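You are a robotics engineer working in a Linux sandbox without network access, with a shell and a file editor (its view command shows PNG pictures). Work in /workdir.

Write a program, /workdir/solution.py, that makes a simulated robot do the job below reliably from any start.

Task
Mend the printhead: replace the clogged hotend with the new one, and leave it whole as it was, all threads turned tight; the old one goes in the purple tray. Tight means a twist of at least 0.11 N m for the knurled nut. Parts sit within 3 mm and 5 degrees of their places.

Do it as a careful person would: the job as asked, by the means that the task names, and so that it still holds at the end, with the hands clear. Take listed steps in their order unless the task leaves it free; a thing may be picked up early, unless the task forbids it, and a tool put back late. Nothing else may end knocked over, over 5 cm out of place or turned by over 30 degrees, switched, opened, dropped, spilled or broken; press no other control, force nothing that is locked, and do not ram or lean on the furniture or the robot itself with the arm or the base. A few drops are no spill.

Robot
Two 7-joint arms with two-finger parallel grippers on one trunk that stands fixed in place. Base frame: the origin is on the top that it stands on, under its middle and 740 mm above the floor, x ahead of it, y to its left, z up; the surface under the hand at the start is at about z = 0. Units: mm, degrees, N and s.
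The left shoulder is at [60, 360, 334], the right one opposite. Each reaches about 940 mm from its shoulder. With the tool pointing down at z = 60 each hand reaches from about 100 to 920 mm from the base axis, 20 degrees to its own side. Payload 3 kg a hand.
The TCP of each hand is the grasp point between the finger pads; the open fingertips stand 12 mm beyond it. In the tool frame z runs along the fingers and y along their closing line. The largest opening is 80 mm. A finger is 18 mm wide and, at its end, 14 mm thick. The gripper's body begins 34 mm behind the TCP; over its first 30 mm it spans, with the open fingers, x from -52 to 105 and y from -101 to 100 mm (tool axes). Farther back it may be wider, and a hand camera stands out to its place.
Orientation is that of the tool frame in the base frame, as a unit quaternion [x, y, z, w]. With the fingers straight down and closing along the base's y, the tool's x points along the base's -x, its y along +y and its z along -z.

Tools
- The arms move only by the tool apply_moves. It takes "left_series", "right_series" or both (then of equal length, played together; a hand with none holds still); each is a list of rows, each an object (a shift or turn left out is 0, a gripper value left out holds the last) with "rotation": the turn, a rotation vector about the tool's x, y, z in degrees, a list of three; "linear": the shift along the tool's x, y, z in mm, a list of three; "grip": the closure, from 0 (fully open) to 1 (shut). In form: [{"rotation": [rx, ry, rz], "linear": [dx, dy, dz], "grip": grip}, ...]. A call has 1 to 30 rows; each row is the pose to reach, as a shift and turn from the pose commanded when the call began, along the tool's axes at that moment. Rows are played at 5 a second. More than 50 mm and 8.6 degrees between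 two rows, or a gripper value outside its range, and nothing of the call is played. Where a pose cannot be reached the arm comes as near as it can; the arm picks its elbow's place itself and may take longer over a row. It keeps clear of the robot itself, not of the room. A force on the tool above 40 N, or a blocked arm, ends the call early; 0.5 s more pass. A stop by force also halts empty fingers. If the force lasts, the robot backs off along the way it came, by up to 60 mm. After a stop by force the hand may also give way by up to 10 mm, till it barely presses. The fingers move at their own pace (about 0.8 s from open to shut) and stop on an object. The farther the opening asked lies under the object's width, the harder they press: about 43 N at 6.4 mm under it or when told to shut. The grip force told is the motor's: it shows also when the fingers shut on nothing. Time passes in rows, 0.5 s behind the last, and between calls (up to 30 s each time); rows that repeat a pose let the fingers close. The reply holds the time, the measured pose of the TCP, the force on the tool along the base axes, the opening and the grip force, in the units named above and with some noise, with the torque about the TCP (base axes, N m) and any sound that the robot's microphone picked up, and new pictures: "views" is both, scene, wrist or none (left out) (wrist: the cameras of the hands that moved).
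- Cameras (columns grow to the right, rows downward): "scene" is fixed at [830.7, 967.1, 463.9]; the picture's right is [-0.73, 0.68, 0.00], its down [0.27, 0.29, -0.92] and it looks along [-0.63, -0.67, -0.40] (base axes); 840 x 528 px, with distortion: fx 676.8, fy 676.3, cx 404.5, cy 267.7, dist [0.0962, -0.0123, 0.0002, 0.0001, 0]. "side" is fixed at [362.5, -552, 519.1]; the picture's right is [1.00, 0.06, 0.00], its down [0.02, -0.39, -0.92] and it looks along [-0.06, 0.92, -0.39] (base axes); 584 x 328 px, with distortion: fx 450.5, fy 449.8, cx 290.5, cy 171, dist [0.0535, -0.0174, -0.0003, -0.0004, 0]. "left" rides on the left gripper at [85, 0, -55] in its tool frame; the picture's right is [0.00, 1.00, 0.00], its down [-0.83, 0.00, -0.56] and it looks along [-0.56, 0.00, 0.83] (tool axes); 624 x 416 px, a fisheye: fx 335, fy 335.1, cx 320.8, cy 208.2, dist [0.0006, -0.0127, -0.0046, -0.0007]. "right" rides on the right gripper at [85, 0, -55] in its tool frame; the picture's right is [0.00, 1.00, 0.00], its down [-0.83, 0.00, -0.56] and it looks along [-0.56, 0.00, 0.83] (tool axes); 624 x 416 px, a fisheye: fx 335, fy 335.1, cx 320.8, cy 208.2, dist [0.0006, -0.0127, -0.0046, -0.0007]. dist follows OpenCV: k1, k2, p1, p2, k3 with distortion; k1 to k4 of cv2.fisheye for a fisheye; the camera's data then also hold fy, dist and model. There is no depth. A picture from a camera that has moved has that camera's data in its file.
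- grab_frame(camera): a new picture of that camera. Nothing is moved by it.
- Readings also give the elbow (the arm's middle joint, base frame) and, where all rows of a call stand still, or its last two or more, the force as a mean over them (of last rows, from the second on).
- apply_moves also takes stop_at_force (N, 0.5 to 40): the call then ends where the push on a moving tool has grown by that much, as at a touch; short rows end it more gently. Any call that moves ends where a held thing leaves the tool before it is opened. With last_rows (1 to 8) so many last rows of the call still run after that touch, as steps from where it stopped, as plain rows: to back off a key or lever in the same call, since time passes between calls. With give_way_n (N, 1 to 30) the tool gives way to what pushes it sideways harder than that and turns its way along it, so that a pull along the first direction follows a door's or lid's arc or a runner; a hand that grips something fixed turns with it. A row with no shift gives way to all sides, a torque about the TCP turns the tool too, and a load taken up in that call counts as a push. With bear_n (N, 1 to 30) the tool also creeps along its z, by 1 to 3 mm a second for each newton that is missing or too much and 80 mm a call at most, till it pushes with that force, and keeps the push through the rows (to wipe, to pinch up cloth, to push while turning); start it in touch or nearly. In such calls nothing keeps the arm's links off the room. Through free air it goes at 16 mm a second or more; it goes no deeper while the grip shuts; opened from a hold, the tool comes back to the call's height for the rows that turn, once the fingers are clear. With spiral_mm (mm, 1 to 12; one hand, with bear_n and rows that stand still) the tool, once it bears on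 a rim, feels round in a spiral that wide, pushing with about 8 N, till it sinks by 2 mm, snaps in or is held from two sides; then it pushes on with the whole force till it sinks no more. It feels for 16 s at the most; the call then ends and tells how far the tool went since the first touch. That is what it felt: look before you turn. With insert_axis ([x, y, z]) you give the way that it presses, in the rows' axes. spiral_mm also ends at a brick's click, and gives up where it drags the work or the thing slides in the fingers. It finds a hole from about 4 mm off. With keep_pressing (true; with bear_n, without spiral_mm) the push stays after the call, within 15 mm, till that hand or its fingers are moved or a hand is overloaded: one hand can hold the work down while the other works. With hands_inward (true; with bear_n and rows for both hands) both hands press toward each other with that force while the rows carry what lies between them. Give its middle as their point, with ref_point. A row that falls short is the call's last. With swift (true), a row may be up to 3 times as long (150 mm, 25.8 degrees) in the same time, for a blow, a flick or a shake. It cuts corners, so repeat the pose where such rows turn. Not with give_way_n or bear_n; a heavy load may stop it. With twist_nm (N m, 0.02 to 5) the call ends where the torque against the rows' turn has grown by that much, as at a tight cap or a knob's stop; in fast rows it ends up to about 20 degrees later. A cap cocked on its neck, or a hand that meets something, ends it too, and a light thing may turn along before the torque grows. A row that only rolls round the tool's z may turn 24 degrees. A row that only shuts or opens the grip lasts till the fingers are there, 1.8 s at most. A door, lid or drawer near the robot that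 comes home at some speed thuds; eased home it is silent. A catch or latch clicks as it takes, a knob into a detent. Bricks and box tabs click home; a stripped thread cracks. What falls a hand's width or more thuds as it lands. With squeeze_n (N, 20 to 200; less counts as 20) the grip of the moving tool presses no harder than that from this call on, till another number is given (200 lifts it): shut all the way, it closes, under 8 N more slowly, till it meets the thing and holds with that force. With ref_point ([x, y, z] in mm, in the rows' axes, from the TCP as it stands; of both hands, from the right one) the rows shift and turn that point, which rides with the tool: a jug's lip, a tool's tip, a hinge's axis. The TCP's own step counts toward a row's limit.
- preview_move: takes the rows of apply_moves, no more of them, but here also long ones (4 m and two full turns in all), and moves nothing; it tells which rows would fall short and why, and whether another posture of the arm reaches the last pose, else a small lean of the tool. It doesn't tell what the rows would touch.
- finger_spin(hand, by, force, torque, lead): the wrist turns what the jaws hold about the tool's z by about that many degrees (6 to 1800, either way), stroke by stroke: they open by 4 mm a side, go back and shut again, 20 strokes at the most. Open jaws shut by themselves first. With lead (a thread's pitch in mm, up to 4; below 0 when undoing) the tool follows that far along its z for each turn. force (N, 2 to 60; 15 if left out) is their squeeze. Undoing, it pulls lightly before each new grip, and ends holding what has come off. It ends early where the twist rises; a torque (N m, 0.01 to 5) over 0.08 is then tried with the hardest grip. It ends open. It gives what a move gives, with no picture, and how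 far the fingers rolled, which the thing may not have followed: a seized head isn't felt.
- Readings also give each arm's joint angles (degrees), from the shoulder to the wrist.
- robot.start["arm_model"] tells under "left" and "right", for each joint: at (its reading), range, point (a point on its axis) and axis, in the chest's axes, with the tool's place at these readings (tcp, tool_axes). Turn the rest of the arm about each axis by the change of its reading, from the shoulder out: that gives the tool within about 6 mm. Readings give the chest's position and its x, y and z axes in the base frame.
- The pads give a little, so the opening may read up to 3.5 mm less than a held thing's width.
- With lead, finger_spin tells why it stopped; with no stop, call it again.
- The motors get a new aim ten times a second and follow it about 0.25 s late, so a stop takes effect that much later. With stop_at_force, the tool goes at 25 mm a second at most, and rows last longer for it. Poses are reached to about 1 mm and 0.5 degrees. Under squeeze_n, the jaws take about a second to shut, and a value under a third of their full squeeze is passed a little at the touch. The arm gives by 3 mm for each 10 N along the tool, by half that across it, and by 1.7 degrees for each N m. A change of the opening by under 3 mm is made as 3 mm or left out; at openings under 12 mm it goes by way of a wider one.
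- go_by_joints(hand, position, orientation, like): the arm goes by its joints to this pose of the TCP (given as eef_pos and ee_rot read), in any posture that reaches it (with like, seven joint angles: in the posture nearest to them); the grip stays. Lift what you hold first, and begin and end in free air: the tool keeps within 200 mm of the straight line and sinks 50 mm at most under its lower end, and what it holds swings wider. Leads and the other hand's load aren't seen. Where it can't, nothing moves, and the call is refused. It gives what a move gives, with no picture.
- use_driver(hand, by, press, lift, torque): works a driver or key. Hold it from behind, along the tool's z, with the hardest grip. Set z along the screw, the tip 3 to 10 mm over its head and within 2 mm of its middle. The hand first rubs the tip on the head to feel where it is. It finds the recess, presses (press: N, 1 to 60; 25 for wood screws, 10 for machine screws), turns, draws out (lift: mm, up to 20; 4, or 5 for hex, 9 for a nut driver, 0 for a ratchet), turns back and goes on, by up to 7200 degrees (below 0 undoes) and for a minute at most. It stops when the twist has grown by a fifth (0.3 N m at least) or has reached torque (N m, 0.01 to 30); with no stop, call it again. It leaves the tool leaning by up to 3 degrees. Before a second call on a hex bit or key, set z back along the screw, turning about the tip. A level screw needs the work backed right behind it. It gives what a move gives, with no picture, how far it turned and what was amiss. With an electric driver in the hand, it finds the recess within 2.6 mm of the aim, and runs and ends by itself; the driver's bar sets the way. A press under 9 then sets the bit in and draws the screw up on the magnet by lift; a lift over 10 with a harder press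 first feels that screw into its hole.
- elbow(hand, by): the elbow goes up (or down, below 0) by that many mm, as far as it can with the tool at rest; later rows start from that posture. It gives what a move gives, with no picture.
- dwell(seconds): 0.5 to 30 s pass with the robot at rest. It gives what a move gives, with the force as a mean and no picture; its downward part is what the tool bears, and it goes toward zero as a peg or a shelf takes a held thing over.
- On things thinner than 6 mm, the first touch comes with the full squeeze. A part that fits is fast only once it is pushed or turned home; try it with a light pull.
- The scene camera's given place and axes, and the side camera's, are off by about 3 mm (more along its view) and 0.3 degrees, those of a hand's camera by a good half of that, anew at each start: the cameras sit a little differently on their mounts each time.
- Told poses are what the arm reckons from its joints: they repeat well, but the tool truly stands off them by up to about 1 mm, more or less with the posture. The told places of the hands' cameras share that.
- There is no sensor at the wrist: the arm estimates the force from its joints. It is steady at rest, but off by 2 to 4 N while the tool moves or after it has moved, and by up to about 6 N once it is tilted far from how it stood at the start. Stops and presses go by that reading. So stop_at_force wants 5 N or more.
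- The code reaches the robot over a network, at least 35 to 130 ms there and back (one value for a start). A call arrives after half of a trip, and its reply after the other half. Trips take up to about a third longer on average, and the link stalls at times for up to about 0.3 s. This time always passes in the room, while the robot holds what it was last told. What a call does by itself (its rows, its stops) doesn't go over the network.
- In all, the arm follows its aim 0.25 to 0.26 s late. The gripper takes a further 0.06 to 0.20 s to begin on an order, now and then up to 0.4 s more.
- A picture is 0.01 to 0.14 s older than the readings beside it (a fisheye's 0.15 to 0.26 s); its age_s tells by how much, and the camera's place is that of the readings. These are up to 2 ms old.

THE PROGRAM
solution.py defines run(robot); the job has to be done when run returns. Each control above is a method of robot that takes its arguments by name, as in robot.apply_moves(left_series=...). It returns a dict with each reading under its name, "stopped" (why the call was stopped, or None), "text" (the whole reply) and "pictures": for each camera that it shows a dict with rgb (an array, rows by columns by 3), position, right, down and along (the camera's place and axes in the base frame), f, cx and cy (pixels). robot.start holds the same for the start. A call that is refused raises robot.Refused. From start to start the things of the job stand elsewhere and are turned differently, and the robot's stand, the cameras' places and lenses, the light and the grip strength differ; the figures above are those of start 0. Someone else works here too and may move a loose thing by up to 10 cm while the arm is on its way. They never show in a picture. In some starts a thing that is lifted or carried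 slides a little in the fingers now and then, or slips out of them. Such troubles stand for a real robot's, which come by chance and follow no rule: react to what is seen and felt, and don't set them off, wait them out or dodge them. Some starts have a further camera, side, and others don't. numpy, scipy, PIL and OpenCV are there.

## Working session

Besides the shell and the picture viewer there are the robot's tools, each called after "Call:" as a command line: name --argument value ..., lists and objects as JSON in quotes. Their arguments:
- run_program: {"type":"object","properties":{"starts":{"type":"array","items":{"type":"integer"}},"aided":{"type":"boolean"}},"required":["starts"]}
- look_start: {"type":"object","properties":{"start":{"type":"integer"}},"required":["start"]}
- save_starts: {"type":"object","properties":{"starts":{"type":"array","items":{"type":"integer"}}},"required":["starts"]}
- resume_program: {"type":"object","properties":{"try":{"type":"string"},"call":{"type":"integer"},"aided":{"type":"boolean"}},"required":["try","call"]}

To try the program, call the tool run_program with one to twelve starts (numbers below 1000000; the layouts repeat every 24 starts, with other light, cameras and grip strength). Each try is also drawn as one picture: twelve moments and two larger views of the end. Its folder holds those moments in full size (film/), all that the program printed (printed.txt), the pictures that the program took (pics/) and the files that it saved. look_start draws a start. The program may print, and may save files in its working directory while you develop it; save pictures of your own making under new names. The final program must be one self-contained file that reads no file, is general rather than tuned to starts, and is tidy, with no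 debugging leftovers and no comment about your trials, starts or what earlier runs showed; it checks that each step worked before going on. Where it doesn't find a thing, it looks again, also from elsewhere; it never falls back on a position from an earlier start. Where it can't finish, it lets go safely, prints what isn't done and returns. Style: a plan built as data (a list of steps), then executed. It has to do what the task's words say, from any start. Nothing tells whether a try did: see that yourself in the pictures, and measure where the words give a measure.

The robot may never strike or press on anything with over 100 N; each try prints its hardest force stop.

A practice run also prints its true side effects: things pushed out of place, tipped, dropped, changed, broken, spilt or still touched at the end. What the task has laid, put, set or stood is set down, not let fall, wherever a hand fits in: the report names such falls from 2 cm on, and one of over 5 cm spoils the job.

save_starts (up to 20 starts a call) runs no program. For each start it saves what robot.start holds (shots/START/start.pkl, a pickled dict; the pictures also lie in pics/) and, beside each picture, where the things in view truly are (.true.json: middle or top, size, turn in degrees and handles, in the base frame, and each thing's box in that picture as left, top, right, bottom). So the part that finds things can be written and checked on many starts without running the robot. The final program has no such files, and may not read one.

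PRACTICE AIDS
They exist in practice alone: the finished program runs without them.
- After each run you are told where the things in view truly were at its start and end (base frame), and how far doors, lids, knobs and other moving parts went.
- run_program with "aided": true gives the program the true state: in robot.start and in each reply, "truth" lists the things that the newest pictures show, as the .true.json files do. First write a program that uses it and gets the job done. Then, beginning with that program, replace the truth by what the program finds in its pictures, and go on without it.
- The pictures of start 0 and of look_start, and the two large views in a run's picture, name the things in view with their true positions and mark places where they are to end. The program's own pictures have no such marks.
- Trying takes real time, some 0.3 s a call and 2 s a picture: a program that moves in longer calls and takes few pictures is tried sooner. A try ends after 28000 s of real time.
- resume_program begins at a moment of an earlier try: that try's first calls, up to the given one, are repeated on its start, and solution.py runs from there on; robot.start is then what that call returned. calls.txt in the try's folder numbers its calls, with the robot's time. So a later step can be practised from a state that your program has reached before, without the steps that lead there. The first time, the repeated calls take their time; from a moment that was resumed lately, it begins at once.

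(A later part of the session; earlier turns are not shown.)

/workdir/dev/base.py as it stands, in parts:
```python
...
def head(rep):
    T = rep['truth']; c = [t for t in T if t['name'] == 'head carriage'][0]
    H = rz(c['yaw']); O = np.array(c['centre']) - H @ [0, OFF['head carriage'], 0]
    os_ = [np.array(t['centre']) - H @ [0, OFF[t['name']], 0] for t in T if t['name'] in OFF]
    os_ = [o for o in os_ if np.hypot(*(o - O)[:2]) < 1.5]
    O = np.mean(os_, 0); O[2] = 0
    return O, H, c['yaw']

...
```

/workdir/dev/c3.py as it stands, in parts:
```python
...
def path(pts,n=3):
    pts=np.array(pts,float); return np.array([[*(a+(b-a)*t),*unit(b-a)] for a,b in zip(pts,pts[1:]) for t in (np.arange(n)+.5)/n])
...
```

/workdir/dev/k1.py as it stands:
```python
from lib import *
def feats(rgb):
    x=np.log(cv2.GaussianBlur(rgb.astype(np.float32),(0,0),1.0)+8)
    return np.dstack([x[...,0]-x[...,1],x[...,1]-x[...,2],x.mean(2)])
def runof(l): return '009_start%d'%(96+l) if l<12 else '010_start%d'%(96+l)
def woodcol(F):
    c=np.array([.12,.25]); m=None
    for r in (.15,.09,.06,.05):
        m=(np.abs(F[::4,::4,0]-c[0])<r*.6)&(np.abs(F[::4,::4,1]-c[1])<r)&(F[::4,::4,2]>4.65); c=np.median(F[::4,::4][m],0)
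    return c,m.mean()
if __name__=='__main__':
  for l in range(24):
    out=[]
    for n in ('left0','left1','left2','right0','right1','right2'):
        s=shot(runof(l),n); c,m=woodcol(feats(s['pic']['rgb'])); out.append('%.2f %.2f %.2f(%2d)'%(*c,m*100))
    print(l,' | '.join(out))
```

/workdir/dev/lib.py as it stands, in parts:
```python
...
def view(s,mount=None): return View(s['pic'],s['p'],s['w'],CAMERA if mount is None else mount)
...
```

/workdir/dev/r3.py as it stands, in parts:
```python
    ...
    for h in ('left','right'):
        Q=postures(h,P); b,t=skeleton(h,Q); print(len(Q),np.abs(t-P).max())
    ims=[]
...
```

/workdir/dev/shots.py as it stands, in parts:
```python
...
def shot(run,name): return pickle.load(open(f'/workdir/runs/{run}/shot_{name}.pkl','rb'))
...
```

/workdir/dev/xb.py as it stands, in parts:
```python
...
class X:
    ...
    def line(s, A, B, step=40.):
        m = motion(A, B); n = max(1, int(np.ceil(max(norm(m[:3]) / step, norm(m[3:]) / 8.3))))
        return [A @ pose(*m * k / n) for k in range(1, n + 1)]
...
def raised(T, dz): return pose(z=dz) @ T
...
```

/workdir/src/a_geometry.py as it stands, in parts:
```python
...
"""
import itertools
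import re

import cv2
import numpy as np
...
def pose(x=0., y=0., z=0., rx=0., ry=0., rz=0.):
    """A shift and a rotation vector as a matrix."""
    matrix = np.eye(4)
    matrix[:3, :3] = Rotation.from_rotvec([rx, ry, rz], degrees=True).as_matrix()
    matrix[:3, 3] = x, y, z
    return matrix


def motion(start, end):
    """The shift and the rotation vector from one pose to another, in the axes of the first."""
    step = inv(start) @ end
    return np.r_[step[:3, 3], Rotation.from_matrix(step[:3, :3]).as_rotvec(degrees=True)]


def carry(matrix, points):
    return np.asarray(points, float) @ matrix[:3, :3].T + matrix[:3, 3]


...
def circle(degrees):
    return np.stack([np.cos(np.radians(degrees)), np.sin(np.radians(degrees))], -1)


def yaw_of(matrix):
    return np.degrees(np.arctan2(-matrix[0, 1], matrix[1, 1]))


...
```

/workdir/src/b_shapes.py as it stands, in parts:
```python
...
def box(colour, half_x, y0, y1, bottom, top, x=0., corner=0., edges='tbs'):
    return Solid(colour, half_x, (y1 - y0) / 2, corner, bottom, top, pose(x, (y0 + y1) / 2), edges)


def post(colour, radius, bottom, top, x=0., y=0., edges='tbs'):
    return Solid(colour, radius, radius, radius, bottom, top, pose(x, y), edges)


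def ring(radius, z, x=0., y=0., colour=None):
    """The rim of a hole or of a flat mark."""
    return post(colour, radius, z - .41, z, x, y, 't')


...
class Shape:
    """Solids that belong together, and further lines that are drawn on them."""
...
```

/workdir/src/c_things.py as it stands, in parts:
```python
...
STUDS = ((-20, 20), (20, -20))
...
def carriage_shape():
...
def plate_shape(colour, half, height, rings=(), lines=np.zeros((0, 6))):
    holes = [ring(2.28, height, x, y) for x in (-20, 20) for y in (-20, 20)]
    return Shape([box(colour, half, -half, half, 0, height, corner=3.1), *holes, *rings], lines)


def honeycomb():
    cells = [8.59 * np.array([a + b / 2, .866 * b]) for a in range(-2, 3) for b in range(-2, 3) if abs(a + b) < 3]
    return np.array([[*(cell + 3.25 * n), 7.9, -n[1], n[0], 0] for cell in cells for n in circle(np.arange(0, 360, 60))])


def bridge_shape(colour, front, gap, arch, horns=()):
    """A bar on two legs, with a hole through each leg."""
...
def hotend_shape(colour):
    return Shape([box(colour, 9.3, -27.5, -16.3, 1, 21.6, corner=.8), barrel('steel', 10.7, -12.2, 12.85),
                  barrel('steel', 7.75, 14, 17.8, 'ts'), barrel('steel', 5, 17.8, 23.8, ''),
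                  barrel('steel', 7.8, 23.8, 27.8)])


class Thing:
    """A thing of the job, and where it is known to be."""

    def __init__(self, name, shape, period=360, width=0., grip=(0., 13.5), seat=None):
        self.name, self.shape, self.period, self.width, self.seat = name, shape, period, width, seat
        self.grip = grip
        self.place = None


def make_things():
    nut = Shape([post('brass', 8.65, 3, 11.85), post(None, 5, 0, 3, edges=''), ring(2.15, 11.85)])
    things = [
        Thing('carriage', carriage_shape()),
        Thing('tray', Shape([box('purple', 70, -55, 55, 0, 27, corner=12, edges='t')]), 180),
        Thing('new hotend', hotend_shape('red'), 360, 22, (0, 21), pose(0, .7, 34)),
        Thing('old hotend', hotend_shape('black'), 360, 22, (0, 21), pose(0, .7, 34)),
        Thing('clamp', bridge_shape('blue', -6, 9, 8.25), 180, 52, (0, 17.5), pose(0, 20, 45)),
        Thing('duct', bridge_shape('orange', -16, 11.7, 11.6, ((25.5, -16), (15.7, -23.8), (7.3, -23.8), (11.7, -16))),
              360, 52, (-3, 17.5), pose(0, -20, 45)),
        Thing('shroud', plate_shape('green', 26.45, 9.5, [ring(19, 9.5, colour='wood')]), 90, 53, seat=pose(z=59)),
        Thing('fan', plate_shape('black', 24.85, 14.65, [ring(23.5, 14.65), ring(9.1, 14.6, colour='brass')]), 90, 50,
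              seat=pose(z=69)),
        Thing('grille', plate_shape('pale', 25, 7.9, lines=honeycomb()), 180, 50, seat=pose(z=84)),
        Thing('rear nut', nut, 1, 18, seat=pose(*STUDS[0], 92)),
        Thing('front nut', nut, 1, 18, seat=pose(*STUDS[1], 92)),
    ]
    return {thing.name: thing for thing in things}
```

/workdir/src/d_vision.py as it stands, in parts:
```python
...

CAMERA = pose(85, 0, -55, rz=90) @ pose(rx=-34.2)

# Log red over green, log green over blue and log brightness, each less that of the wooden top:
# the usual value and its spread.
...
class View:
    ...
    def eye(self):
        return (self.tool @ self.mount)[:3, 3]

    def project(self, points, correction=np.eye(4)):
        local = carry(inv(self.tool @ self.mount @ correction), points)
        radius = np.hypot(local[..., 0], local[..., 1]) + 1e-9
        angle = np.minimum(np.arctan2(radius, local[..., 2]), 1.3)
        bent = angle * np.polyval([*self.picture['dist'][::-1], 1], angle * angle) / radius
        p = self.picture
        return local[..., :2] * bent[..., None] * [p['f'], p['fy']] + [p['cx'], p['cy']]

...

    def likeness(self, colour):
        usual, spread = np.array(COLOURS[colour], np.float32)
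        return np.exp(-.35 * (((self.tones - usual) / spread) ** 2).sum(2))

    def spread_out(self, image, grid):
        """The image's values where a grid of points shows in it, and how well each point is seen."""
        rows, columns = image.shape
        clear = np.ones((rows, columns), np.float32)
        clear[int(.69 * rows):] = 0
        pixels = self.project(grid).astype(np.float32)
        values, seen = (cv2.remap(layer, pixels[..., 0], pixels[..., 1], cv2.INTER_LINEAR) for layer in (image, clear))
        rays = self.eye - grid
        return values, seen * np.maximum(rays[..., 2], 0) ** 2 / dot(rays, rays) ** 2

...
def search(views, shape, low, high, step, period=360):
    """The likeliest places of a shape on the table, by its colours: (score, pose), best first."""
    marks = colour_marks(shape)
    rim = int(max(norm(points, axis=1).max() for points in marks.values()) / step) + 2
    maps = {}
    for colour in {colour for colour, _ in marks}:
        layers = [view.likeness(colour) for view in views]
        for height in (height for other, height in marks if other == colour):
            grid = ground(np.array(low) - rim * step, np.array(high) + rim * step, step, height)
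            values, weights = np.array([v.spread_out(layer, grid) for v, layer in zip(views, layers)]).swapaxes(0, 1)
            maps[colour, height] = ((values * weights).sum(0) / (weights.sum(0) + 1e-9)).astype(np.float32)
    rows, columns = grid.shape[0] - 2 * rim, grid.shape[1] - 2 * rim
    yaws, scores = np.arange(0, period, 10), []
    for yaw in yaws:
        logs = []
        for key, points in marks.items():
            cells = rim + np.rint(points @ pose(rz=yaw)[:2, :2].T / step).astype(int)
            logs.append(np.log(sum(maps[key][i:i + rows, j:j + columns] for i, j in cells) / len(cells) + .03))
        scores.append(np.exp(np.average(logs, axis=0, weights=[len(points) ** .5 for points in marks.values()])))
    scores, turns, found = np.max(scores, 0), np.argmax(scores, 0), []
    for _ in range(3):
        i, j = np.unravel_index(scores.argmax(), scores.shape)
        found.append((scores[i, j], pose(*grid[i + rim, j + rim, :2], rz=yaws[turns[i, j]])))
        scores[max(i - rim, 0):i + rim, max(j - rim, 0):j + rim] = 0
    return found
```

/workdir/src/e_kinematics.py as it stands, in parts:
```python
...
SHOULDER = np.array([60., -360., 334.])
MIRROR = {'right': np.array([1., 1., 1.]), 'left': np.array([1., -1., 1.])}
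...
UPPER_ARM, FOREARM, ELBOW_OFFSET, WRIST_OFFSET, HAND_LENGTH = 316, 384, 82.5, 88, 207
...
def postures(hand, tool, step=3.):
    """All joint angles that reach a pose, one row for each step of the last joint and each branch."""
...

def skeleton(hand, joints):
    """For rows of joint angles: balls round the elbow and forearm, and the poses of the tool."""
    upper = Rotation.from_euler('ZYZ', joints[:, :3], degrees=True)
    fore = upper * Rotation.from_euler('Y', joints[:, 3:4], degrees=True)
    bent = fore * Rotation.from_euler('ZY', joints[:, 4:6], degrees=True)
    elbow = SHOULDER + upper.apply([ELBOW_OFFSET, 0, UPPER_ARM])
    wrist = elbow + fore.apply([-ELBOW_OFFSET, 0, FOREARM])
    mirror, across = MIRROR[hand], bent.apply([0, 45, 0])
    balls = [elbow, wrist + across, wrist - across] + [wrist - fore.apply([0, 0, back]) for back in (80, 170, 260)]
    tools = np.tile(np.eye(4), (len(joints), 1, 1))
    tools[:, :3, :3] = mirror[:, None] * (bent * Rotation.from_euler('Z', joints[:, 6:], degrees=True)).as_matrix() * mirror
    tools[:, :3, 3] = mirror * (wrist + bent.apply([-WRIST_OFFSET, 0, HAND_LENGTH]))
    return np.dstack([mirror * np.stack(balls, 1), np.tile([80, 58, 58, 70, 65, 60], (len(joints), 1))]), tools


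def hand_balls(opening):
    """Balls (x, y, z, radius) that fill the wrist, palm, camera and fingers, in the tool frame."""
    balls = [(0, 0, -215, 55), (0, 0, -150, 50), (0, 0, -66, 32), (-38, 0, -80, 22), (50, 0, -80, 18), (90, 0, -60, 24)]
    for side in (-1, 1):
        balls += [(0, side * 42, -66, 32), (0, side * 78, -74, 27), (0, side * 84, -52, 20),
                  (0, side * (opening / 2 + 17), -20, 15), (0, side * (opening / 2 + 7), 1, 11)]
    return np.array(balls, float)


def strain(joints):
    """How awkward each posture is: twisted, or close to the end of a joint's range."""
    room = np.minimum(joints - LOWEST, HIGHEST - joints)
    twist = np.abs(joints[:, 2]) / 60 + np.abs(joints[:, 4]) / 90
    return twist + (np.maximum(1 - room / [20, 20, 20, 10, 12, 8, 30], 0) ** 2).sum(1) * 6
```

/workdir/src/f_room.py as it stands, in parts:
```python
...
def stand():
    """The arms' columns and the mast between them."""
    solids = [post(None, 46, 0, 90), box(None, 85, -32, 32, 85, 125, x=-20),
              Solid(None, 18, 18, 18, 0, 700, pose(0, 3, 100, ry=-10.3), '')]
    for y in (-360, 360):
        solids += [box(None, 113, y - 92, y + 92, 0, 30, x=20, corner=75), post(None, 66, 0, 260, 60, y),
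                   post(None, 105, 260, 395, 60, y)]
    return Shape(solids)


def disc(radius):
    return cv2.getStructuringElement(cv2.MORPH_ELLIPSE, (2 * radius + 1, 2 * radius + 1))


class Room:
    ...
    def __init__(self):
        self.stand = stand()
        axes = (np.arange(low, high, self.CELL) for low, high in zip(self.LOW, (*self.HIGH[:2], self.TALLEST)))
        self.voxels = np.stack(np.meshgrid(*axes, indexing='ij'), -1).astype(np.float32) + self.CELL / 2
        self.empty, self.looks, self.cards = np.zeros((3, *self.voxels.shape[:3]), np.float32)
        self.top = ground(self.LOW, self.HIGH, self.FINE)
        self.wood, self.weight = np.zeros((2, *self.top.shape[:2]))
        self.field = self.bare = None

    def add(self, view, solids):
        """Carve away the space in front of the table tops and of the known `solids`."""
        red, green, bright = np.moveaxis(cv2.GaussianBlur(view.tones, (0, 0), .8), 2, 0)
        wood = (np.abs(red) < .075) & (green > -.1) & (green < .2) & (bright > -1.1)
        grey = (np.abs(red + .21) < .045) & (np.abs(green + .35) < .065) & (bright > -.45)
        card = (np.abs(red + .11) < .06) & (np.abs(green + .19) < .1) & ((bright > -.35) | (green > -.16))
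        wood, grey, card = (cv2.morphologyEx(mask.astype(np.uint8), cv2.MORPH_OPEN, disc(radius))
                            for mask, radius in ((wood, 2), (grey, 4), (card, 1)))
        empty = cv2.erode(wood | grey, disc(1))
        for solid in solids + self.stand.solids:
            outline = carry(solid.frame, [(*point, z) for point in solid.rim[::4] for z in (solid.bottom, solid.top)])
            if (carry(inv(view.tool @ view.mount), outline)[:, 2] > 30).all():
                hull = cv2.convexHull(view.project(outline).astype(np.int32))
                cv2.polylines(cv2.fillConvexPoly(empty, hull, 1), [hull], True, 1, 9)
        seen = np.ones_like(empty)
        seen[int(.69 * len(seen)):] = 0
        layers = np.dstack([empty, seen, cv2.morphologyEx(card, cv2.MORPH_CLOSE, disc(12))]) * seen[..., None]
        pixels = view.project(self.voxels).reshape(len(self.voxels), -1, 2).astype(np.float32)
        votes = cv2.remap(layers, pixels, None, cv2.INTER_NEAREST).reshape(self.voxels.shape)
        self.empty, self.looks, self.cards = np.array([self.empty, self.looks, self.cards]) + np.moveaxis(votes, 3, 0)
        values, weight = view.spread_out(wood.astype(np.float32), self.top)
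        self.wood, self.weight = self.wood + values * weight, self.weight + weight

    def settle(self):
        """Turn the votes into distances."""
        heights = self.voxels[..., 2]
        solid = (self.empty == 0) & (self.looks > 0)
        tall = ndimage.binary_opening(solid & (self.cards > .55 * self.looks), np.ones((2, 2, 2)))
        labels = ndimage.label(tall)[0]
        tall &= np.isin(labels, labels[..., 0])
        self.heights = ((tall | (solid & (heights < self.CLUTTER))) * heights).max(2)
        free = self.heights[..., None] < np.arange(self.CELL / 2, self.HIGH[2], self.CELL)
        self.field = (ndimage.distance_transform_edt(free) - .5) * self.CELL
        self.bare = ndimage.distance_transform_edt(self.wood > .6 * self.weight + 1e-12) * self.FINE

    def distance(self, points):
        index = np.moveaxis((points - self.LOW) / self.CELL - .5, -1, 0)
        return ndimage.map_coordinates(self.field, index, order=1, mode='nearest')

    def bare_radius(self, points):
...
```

```bash
cd /workdir && python3 - <<'E'
s=open('src/a_geometry.py').read()
s=s.replace('''def motion(start, end):''','''def raised(matrix, by):
    return pose(z=by) @ matrix


def motion(start, end):''')
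s=s.replace('''def carry(matrix''','''def line(start, end, step):
    """Poses along the straight way, at most `step` mm and 8 degrees apart."""
    way = motion(start, end)
    count = int(max(norm(way[:3]) / step, norm(way[3:]) / 8)) + 1
    return [start @ pose(*way * (k + 1) / count) for k in range(count)]


def carry(matrix''')
s=s.replace("import itertools\nimport re\n","import itertools\nimport re\nfrom collections import namedtuple\n")
s+='''def level(matrix, z):
    """The pose with the same place and heading that stands upright at height `z`."""
    return pose(*matrix[:2, 3], z, rz=yaw_of(matrix))


'''
open('src/a_geometry.py','w').write(s)

s=open('src/c_things.py').read()
a=s.index("class Thing")
s=s[:a]+'''class Thing:
    """A thing of the job, and where it is known to be: on the table, on the head or in a hand.

    `bulk` are solids that enclose it, `period` is the turn after which it looks the same, `width`
    what the fingers close on, `grip` the y and z of the TCP when they do, `seat` its pose on the head.
    """

    def __init__(self, name, shape, bulk, period=360, width=0., grip=(0., 14.), seat=None):
        self.name, self.shape, self.bulk, self.period = name, shape, Shape(bulk), period
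        self.width, self.grip, self.seat = width, grip, seat
        self.radius = max(norm(carry(s.frame, np.c_[s.rim, 0 * s.rim[:, 0]]), axis=1).max() for s in bulk)
        self.holder = self.offset = None
        self.lost = True

    @property
    def place(self):
        return self.holder.place @ self.offset if self.holder else self.offset

    def put(self, place, holder=None):
        self.holder, self.offset, self.lost = holder, inv(holder.place) @ place if holder else place, False

    def grasp(self, turn=0., lean=0.):
        """The tool's pose in the thing's frame; at turn 0 the camera is on its +y side."""
        return pose(0, self.grip[0], self.grip[1] - 10, rz=turn - 90) @ pose(ry=180 + lean) @ pose(z=-10)

    def distance(self, points):
        return self.bulk.distance(carry(inv(self.place), points))


def make_things():
    nut = Shape([post('brass', 8.65, 3, 11.85), post(None, 5, 0, 3, edges=''), ring(2.15, 11.85)])
    duct = bridge_shape('orange', -16, 11.7, 11.6, ((25.5, -16), (15.7, -23.8), (7.3, -23.8), (11.7, -16)))
    shroud = plate_shape('green', 26.45, 9.5, [ring(19, 9.5, colour='wood')])
    fan = plate_shape('black', 24.85, 14.65, [ring(23.5, 14.65), ring(9.1, 14.6, colour='brass')])
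    hotend = [box(None, 11, -35, 28, 0, 22)], 360, 22, (0, 21.5), pose(0, .4, 34)
    things = [
        Thing('carriage', carriage_shape(),
              [box(None, 58, -54, 102, 0, 13), box(None, 31, -45, 92, 0, 67), box(None, 29, -29, 29, 0, 104)]),
        Thing('tray', Shape([box('purple', 70, -55, 55, 0, 27, corner=12, edges='t')]),
              [box(None, 70, -55, 55, 0, 28, corner=12)], 180),
        Thing('new hotend', hotend_shape('red'), *hotend),
        Thing('old hotend', hotend_shape('black'), *hotend),
        Thing('clamp', bridge_shape('blue', -6, 9, 8.25), [box(None, 26, -6, 6, 0, 14)], 180, 52, (0, 17.5),
              pose(0, 20, 45)),
        Thing('duct', duct, [box(None, 26, -24, 6, 0, 14)], 360, 52, (-3, 17.5), pose(0, -20, 45)),
        Thing('shroud', shroud, [box(None, 27, -27, 27, 0, 10)], 90, 53, seat=pose(z=59)),
        Thing('fan', fan, [box(None, 25, -25, 25, 0, 15)], 90, 50, seat=pose(z=69)),
        Thing('grille', plate_shape('pale', 25, 7.9, lines=honeycomb()), [box(None, 25, -25, 25, 0, 8)], 180, 50,
              seat=pose(z=84)),
        Thing('rear nut', nut, [post(None, 9, 0, 12)], 0, 18, seat=pose(*STUDS[0], 92)),
        Thing('front nut', nut, [post(None, 9, 0, 12)], 0, 18, seat=pose(*STUDS[1], 92)),
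    ]
    return {thing.name: thing for thing in things}


'''
open('src/c_things.py','w').write(s)

s=open('src/d_vision.py').read()
s=s.replace("yaws, scores = np.arange(0, period, 10), []","yaws, scores = np.arange(0, max(period, 1), 10), []")
open('src/d_vision.py','w').write(s)

s=open('src/e_kinematics.py').read()
a=s.index("def skeleton"); b=s.index("def hand_balls")
s=s[:a]+'''def skeleton(hand, joints):
    """For rows of joint angles: the poses of the tool, and balls (x, y, z, radius) that fill the arm.

    The first three balls are the shoulder and the upper arm, the others the elbow and the forearm.
    """
    upper = Rotation.from_euler('ZYZ', joints[:, :3], degrees=True)
    fore = upper * Rotation.from_euler('Y', joints[:, 3:4], degrees=True)
    bent = fore * Rotation.from_euler('ZY', joints[:, 4:6], degrees=True)
    elbow = SHOULDER + upper.apply([ELBOW_OFFSET, 0, UPPER_ARM])
    wrist = elbow + fore.apply([-ELBOW_OFFSET, 0, FOREARM])
    mirror, across = MIRROR[hand], bent.apply([0, 45, 0])
    hinge = 68 * np.c_[circle(joints[:, 0] + 90), np.zeros(len(joints))]
    centres = [SHOULDER + hinge, SHOULDER - hinge, SHOULDER + upper.apply([0, 0, 150]), elbow]
    centres += [wrist - fore.apply([0, 0, back]) for back in (260, 170, 80)] + [wrist + across, wrist - across]
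    radii = np.tile([62, 62, 65, 80, 60, 65, 70, 58, 58], (len(joints), 1))
    turns = (bent * Rotation.from_euler('Z', joints[:, 6:], degrees=True)).as_matrix()
    tools = np.tile(np.eye(4), (len(joints), 1, 1))
    tools[:, :3, :3] = mirror[:, None] * turns * mirror
    tools[:, :3, 3] = mirror * (wrist + bent.apply([-WRIST_OFFSET, 0, HAND_LENGTH]))
    return tools, np.dstack([mirror * np.stack(centres, 1), radii])


def hand_balls(opening):
    """Balls that fill the wrist, the camera, the palm and, the last four, the fingers, in the tool frame."""
    balls = [(0, 0, -215, 55), (0, 0, -150, 50), (0, 0, -66, 32), (-38, 0, -80, 22), (50, 0, -80, 18), (90, 0, -60, 24)]
    for y, z, radius in ((42, -66, 32), (78, -74, 27), (84, -52, 20),
                         (opening / 2 + 17, -20, 15), (opening / 2 + 7, 1, 11)):
        balls += [(0, y, z, radius), (0, -y, z, radius)]
    return np.array(balls, float)


def ball_gaps(some, others):
    """The free space between each of some balls and the nearest of the others."""
    some, others = some[..., :, None, :], others[..., None, :, :]
    return (norm(some[..., :3] - others[..., :3], axis=-1) - some[..., 3] - others[..., 3]).min(-1)


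def outlook(hand, bearing, distance, height, pitch=0.):
    """The plain posture for a tool that looks down, at a bearing from its shoulder towards its own side."""
    shoulder = MIRROR[hand] * SHOULDER
    turn = pose(*shoulder[:2], height, rz=bearing * np.sign(shoulder[1]))
    joints = postures(hand, turn @ pose(distance, ry=180 + pitch), 1.)
    return joints[np.abs(joints[:, [2, 4]]).sum(1).argmin()]


'''+s[s.index("def strain"):]
open('src/e_kinematics.py','w').write(s)

s=open('src/f_room.py').read()
s=s.replace('''        solids += [box(None, 113, y - 92, y + 92, 0, 30, x=20, corner=75), post(None, 66, 0, 260, 60, y),
                   post(None, 105, 260, 395, 60, y)]''','''        solids += [box(None, 113, y - 92, y + 92, 0, 40, x=20, corner=75), post(None, 72, 0, 140, 60, y),
                   post(None, 60, 0, 340, 60, y)]''')
a=s.index("    def add("); b=s.index("    def distance(")
s=s[:a]+'''    def add(self, view, solids):
        """Carve away the space in front of the table tops; the known `solids` tell nothing."""
        red, green, bright = np.moveaxis(cv2.GaussianBlur(view.tones, (0, 0), .8), 2, 0)
        wood = (np.abs(red) < .075) & (green > -.1) & (green < .2) & (bright > -1.1)
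        grey = (np.abs(red + .21) < .045) & (np.abs(green + .35) < .065) & (bright > -.45)
        card = (np.abs(red + .11) < .06) & (np.abs(green + .19) < .1) & ((bright > -.35) | (green > -.16))
        wood, grey, card = (cv2.morphologyEx(mask.astype(np.uint8), cv2.MORPH_OPEN, disc(radius))
                            for mask, radius in ((wood, 2), (grey, 4), (card, 1)))
        empty, telling = cv2.erode(wood | grey, disc(1)), np.ones_like(wood)
        for solid in solids + self.stand.solids:
            outline = carry(solid.frame, [(*point, z) for point in solid.rim[::4]
                                          for z in np.linspace(solid.bottom, solid.top, 6)])
            outline = outline[carry(inv(view.tool @ view.mount), outline)[:, 2] > 30]
            if len(outline):
                hull = cv2.convexHull(view.project(outline).astype(np.int32))
                cv2.polylines(cv2.fillConvexPoly(telling, hull, 0), [hull], True, 0, 17)
        telling |= empty
        telling[int(FINGER_LINE * len(telling)):] = 0
        layers = np.dstack([empty, telling, cv2.morphologyEx(card, cv2.MORPH_CLOSE, disc(12))]) * telling[..., None]
        pixels = view.project(self.voxels).reshape(len(self.voxels), -1, 2).astype(np.float32)
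        votes = cv2.remap(layers, pixels, None, cv2.INTER_NEAREST).reshape(self.voxels.shape)
        self.votes += np.moveaxis(votes, 3, 0)
        values, weight = view.spread_out(wood.astype(np.float32), self.top)
        self.wood, self.weight = self.wood + values * weight, self.weight + weight

    def settle(self):
        """Turn the votes into distances: low clutter counts, and tall cards that stand on the table."""
        self.bare = ndimage.distance_transform_edt(self.wood > .6 * self.weight + 1e-12) * self.FINE
        corners = cv2.convexHull(np.argwhere(self.bare > 40)[:, ::-1] * self.FINE // self.CELL)
        table = cv2.dilate(cv2.fillConvexPoly(np.zeros(self.voxels.shape[:2], np.uint8), corners, 1), disc(3))
        (empty, looks, cards), heights = self.votes, self.voxels[..., 2]
        solid = (empty == 0) & (looks > 0)
        labels = ndimage.label(ndimage.binary_opening(solid & (cards > .55 * looks), np.ones((2, 2, 2))))[0]
        tall = (labels > 0) & np.isin(labels, labels[..., 0][table > 0])
        self.heights = ((tall | (solid & (heights < self.CLUTTER))) * heights).max(2)
        free = self.heights[..., None] < np.arange(self.CELL / 2, self.HIGH[2], self.CELL)
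        self.field = (ndimage.distance_transform_edt(free) - .5) * self.CELL

'''+s[b:]
s=s.replace("self.empty, self.looks, self.cards = np.zeros((3, *self.voxels.shape[:3]), np.float32)","self.votes = np.zeros((3, *self.voxels.shape[:3]), np.float32)")
s=s.replace("self.field = self.bare = None","self.heights = self.field = self.bare = None")
open('src/f_room.py','w').write(s)
s=open('src/d_vision.py').read()
s=s.replace("clear[int(.69 * rows):] = 0","clear[int(FINGER_LINE * rows):] = 0")
s=s.replace("pose(rx=-34.2)\n","pose(rx=-34.2)\nFINGER_LINE = .69  # below this share of its height, a picture shows the hand itself\n")
open('src/d_vision.py','w').write(s)
s=open('dev/r3.py').read()
s=s.replace("b,t=skeleton(h,Q)","t,b=skeleton(h,Q)")
open('dev/r3.py','w').write(s)
E
python3 dev/r3.py; grep -n "def down" -A3 dev/kin.py dev/base.py; python3 - <<'E'
import sys; sys.path.insert(0,'/workdir/dev')
from k1 import *
for n,a in (('left0',('left',45,470,430,35)),('right2',('right',-55,450,430,40))): print(shot(runof(3),n)['q'],outlook(*a))
print(outlook('left',110,380,480))
E
```

```text
63 3.410889348742785e-10
40 3.9034375731716864e-10
1.1180930137634277
dev/kin.py:6:def down(yaw, tilt=0.0): return rz(yaw) @ np.diag([-1., 1., -1.]) @ ry(tilt)
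dev/kin.py-7-def unit(v): return v / (np.linalg.norm(v, axis=-1, keepdims=True) + 1e-12)
dev/kin.py-8-def dot(a, b): return (a * b).sum(-1)
dev/kin.py-9-def angle(a, b, axis): return np.degrees(np.arctan2(dot(np.cross(a, b), axis), dot(a, b)))
--
dev/base.py:10:def down(yaw, tilt=0.0):
dev/base.py-11-    """tool pointing down; yaw 0: tool x = -base x. tilt about tool y"""
dev/base.py-12-    return rz(yaw) @ np.diag([-1., 1., -1.]) @ ry(tilt)
dev/base.py-13-def tr(rep, *names):
[-38.3   7.6  -7.3  92.6   0.7 114.7  -0.7] [-45.     7.71   0.    92.38  -0.   114.91   0.  ]
[ 53.7   7.4   1.4  93.5  -0.1 119.    0.2] [ 55.     7.49   0.    93.39  -0.   119.13   0.  ]
[-110.    -32.19    0.    128.24    0.     83.96    0.  ]
```

View /tmp/m.png

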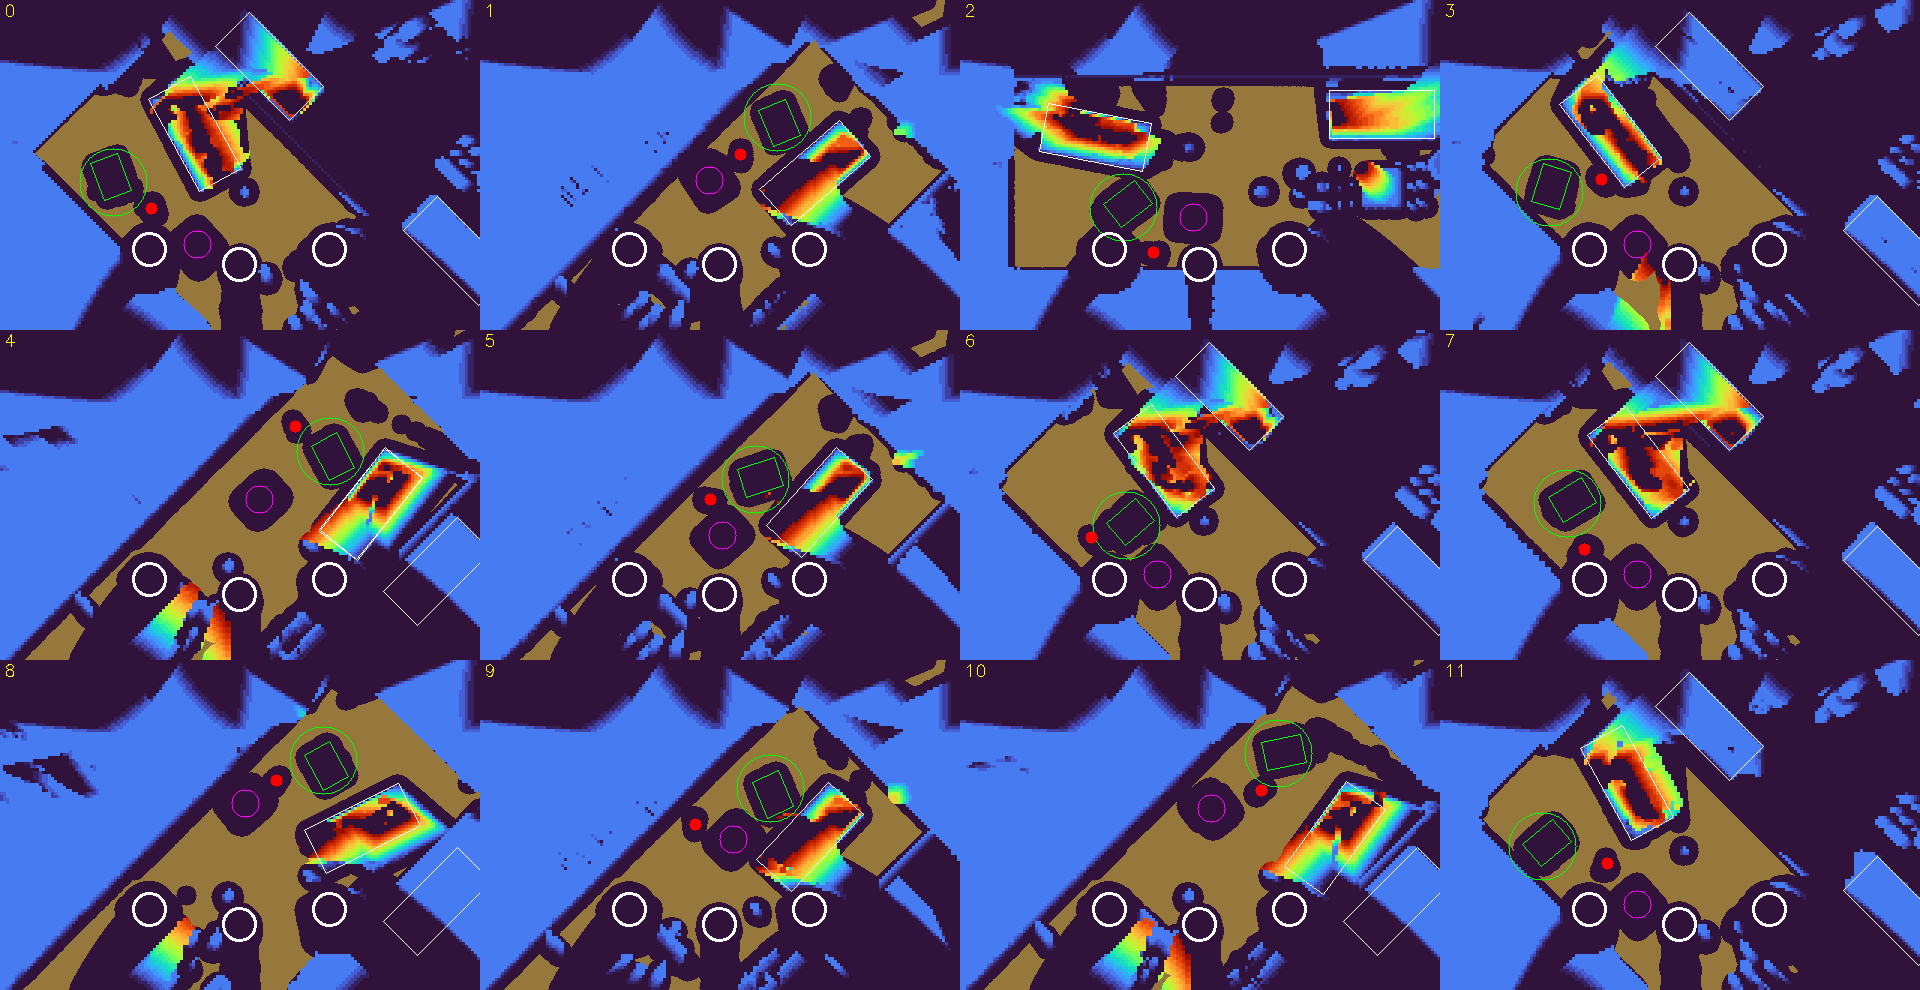

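```bash
cd /workdir && python3 - <<'E'
s=open('src/f_room.py').read()
a=s.index("        empty, telling = cv2.erode"); b=s.index("        telling[int(FINGER")
s=s[:a]+'''        empty = cv2.erode(wood | grey, disc(1)) | cv2.dilate(view.silhouette(solids), disc(4))
        telling = empty | (1 - cv2.dilate(view.silhouette(self.stand.solids), disc(8)))
'''+s[b:]
s=s.replace('"""Carve away the space in front of the table tops; the known `solids` tell nothing."""','"""Carve away the space in front of the table tops and of the known `solids`."""')
s=s.replace("solid = (empty == 0) & (looks > 0)","solid = (empty == 0) & (looks > 0)")
s=s.replace("labels = ndimage.label(ndimage.binary_opening(solid & (cards > .55 * looks), np.ones((2, 2, 2))))[0]","labels = ndimage.label(ndimage.binary_opening(solid & (cards > np.maximum(.55 * looks, 1)), np.ones((2, 2, 2))))[0]")
open('src/f_room.py','w').write(s)
s=open('src/d_vision.py').read()
s=s.replace('''    def likeness(self''','''    def silhouette(self, solids):
        mask = np.zeros(self.image.shape[:2], np.uint8)
        for solid in solids:
            heights = np.linspace(solid.bottom, solid.top, 6)
            outline = carry(solid.frame, [(*point, z) for point in solid.rim[::4] for z in heights])
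            outline = outline[carry(inv(self.tool @ self.mount), outline)[:, 2] > 30]
            if len(outline):
                cv2.fillConvexPoly(mask, cv2.convexHull(self.project(outline).astype(np.int32)), 1)
        return mask

    def likeness(self''')
open('src/d_vision.py','w').write(s)
E
python3 dev/r3.py; python3 -c "
import cv2,numpy as np
a=cv2.imread('/tmp/m.png');b=cv2.imread('/tmp/m2.png');cv2.imwrite('/tmp/m.png',cv2.resize(np.vstack([a,b]),None,fx=.8,fy=.8,interpolation=cv2.INTER_AREA))"
```

```text
63 3.410889348742785e-10
40 3.9034375731716864e-10
1.507694959640503
```

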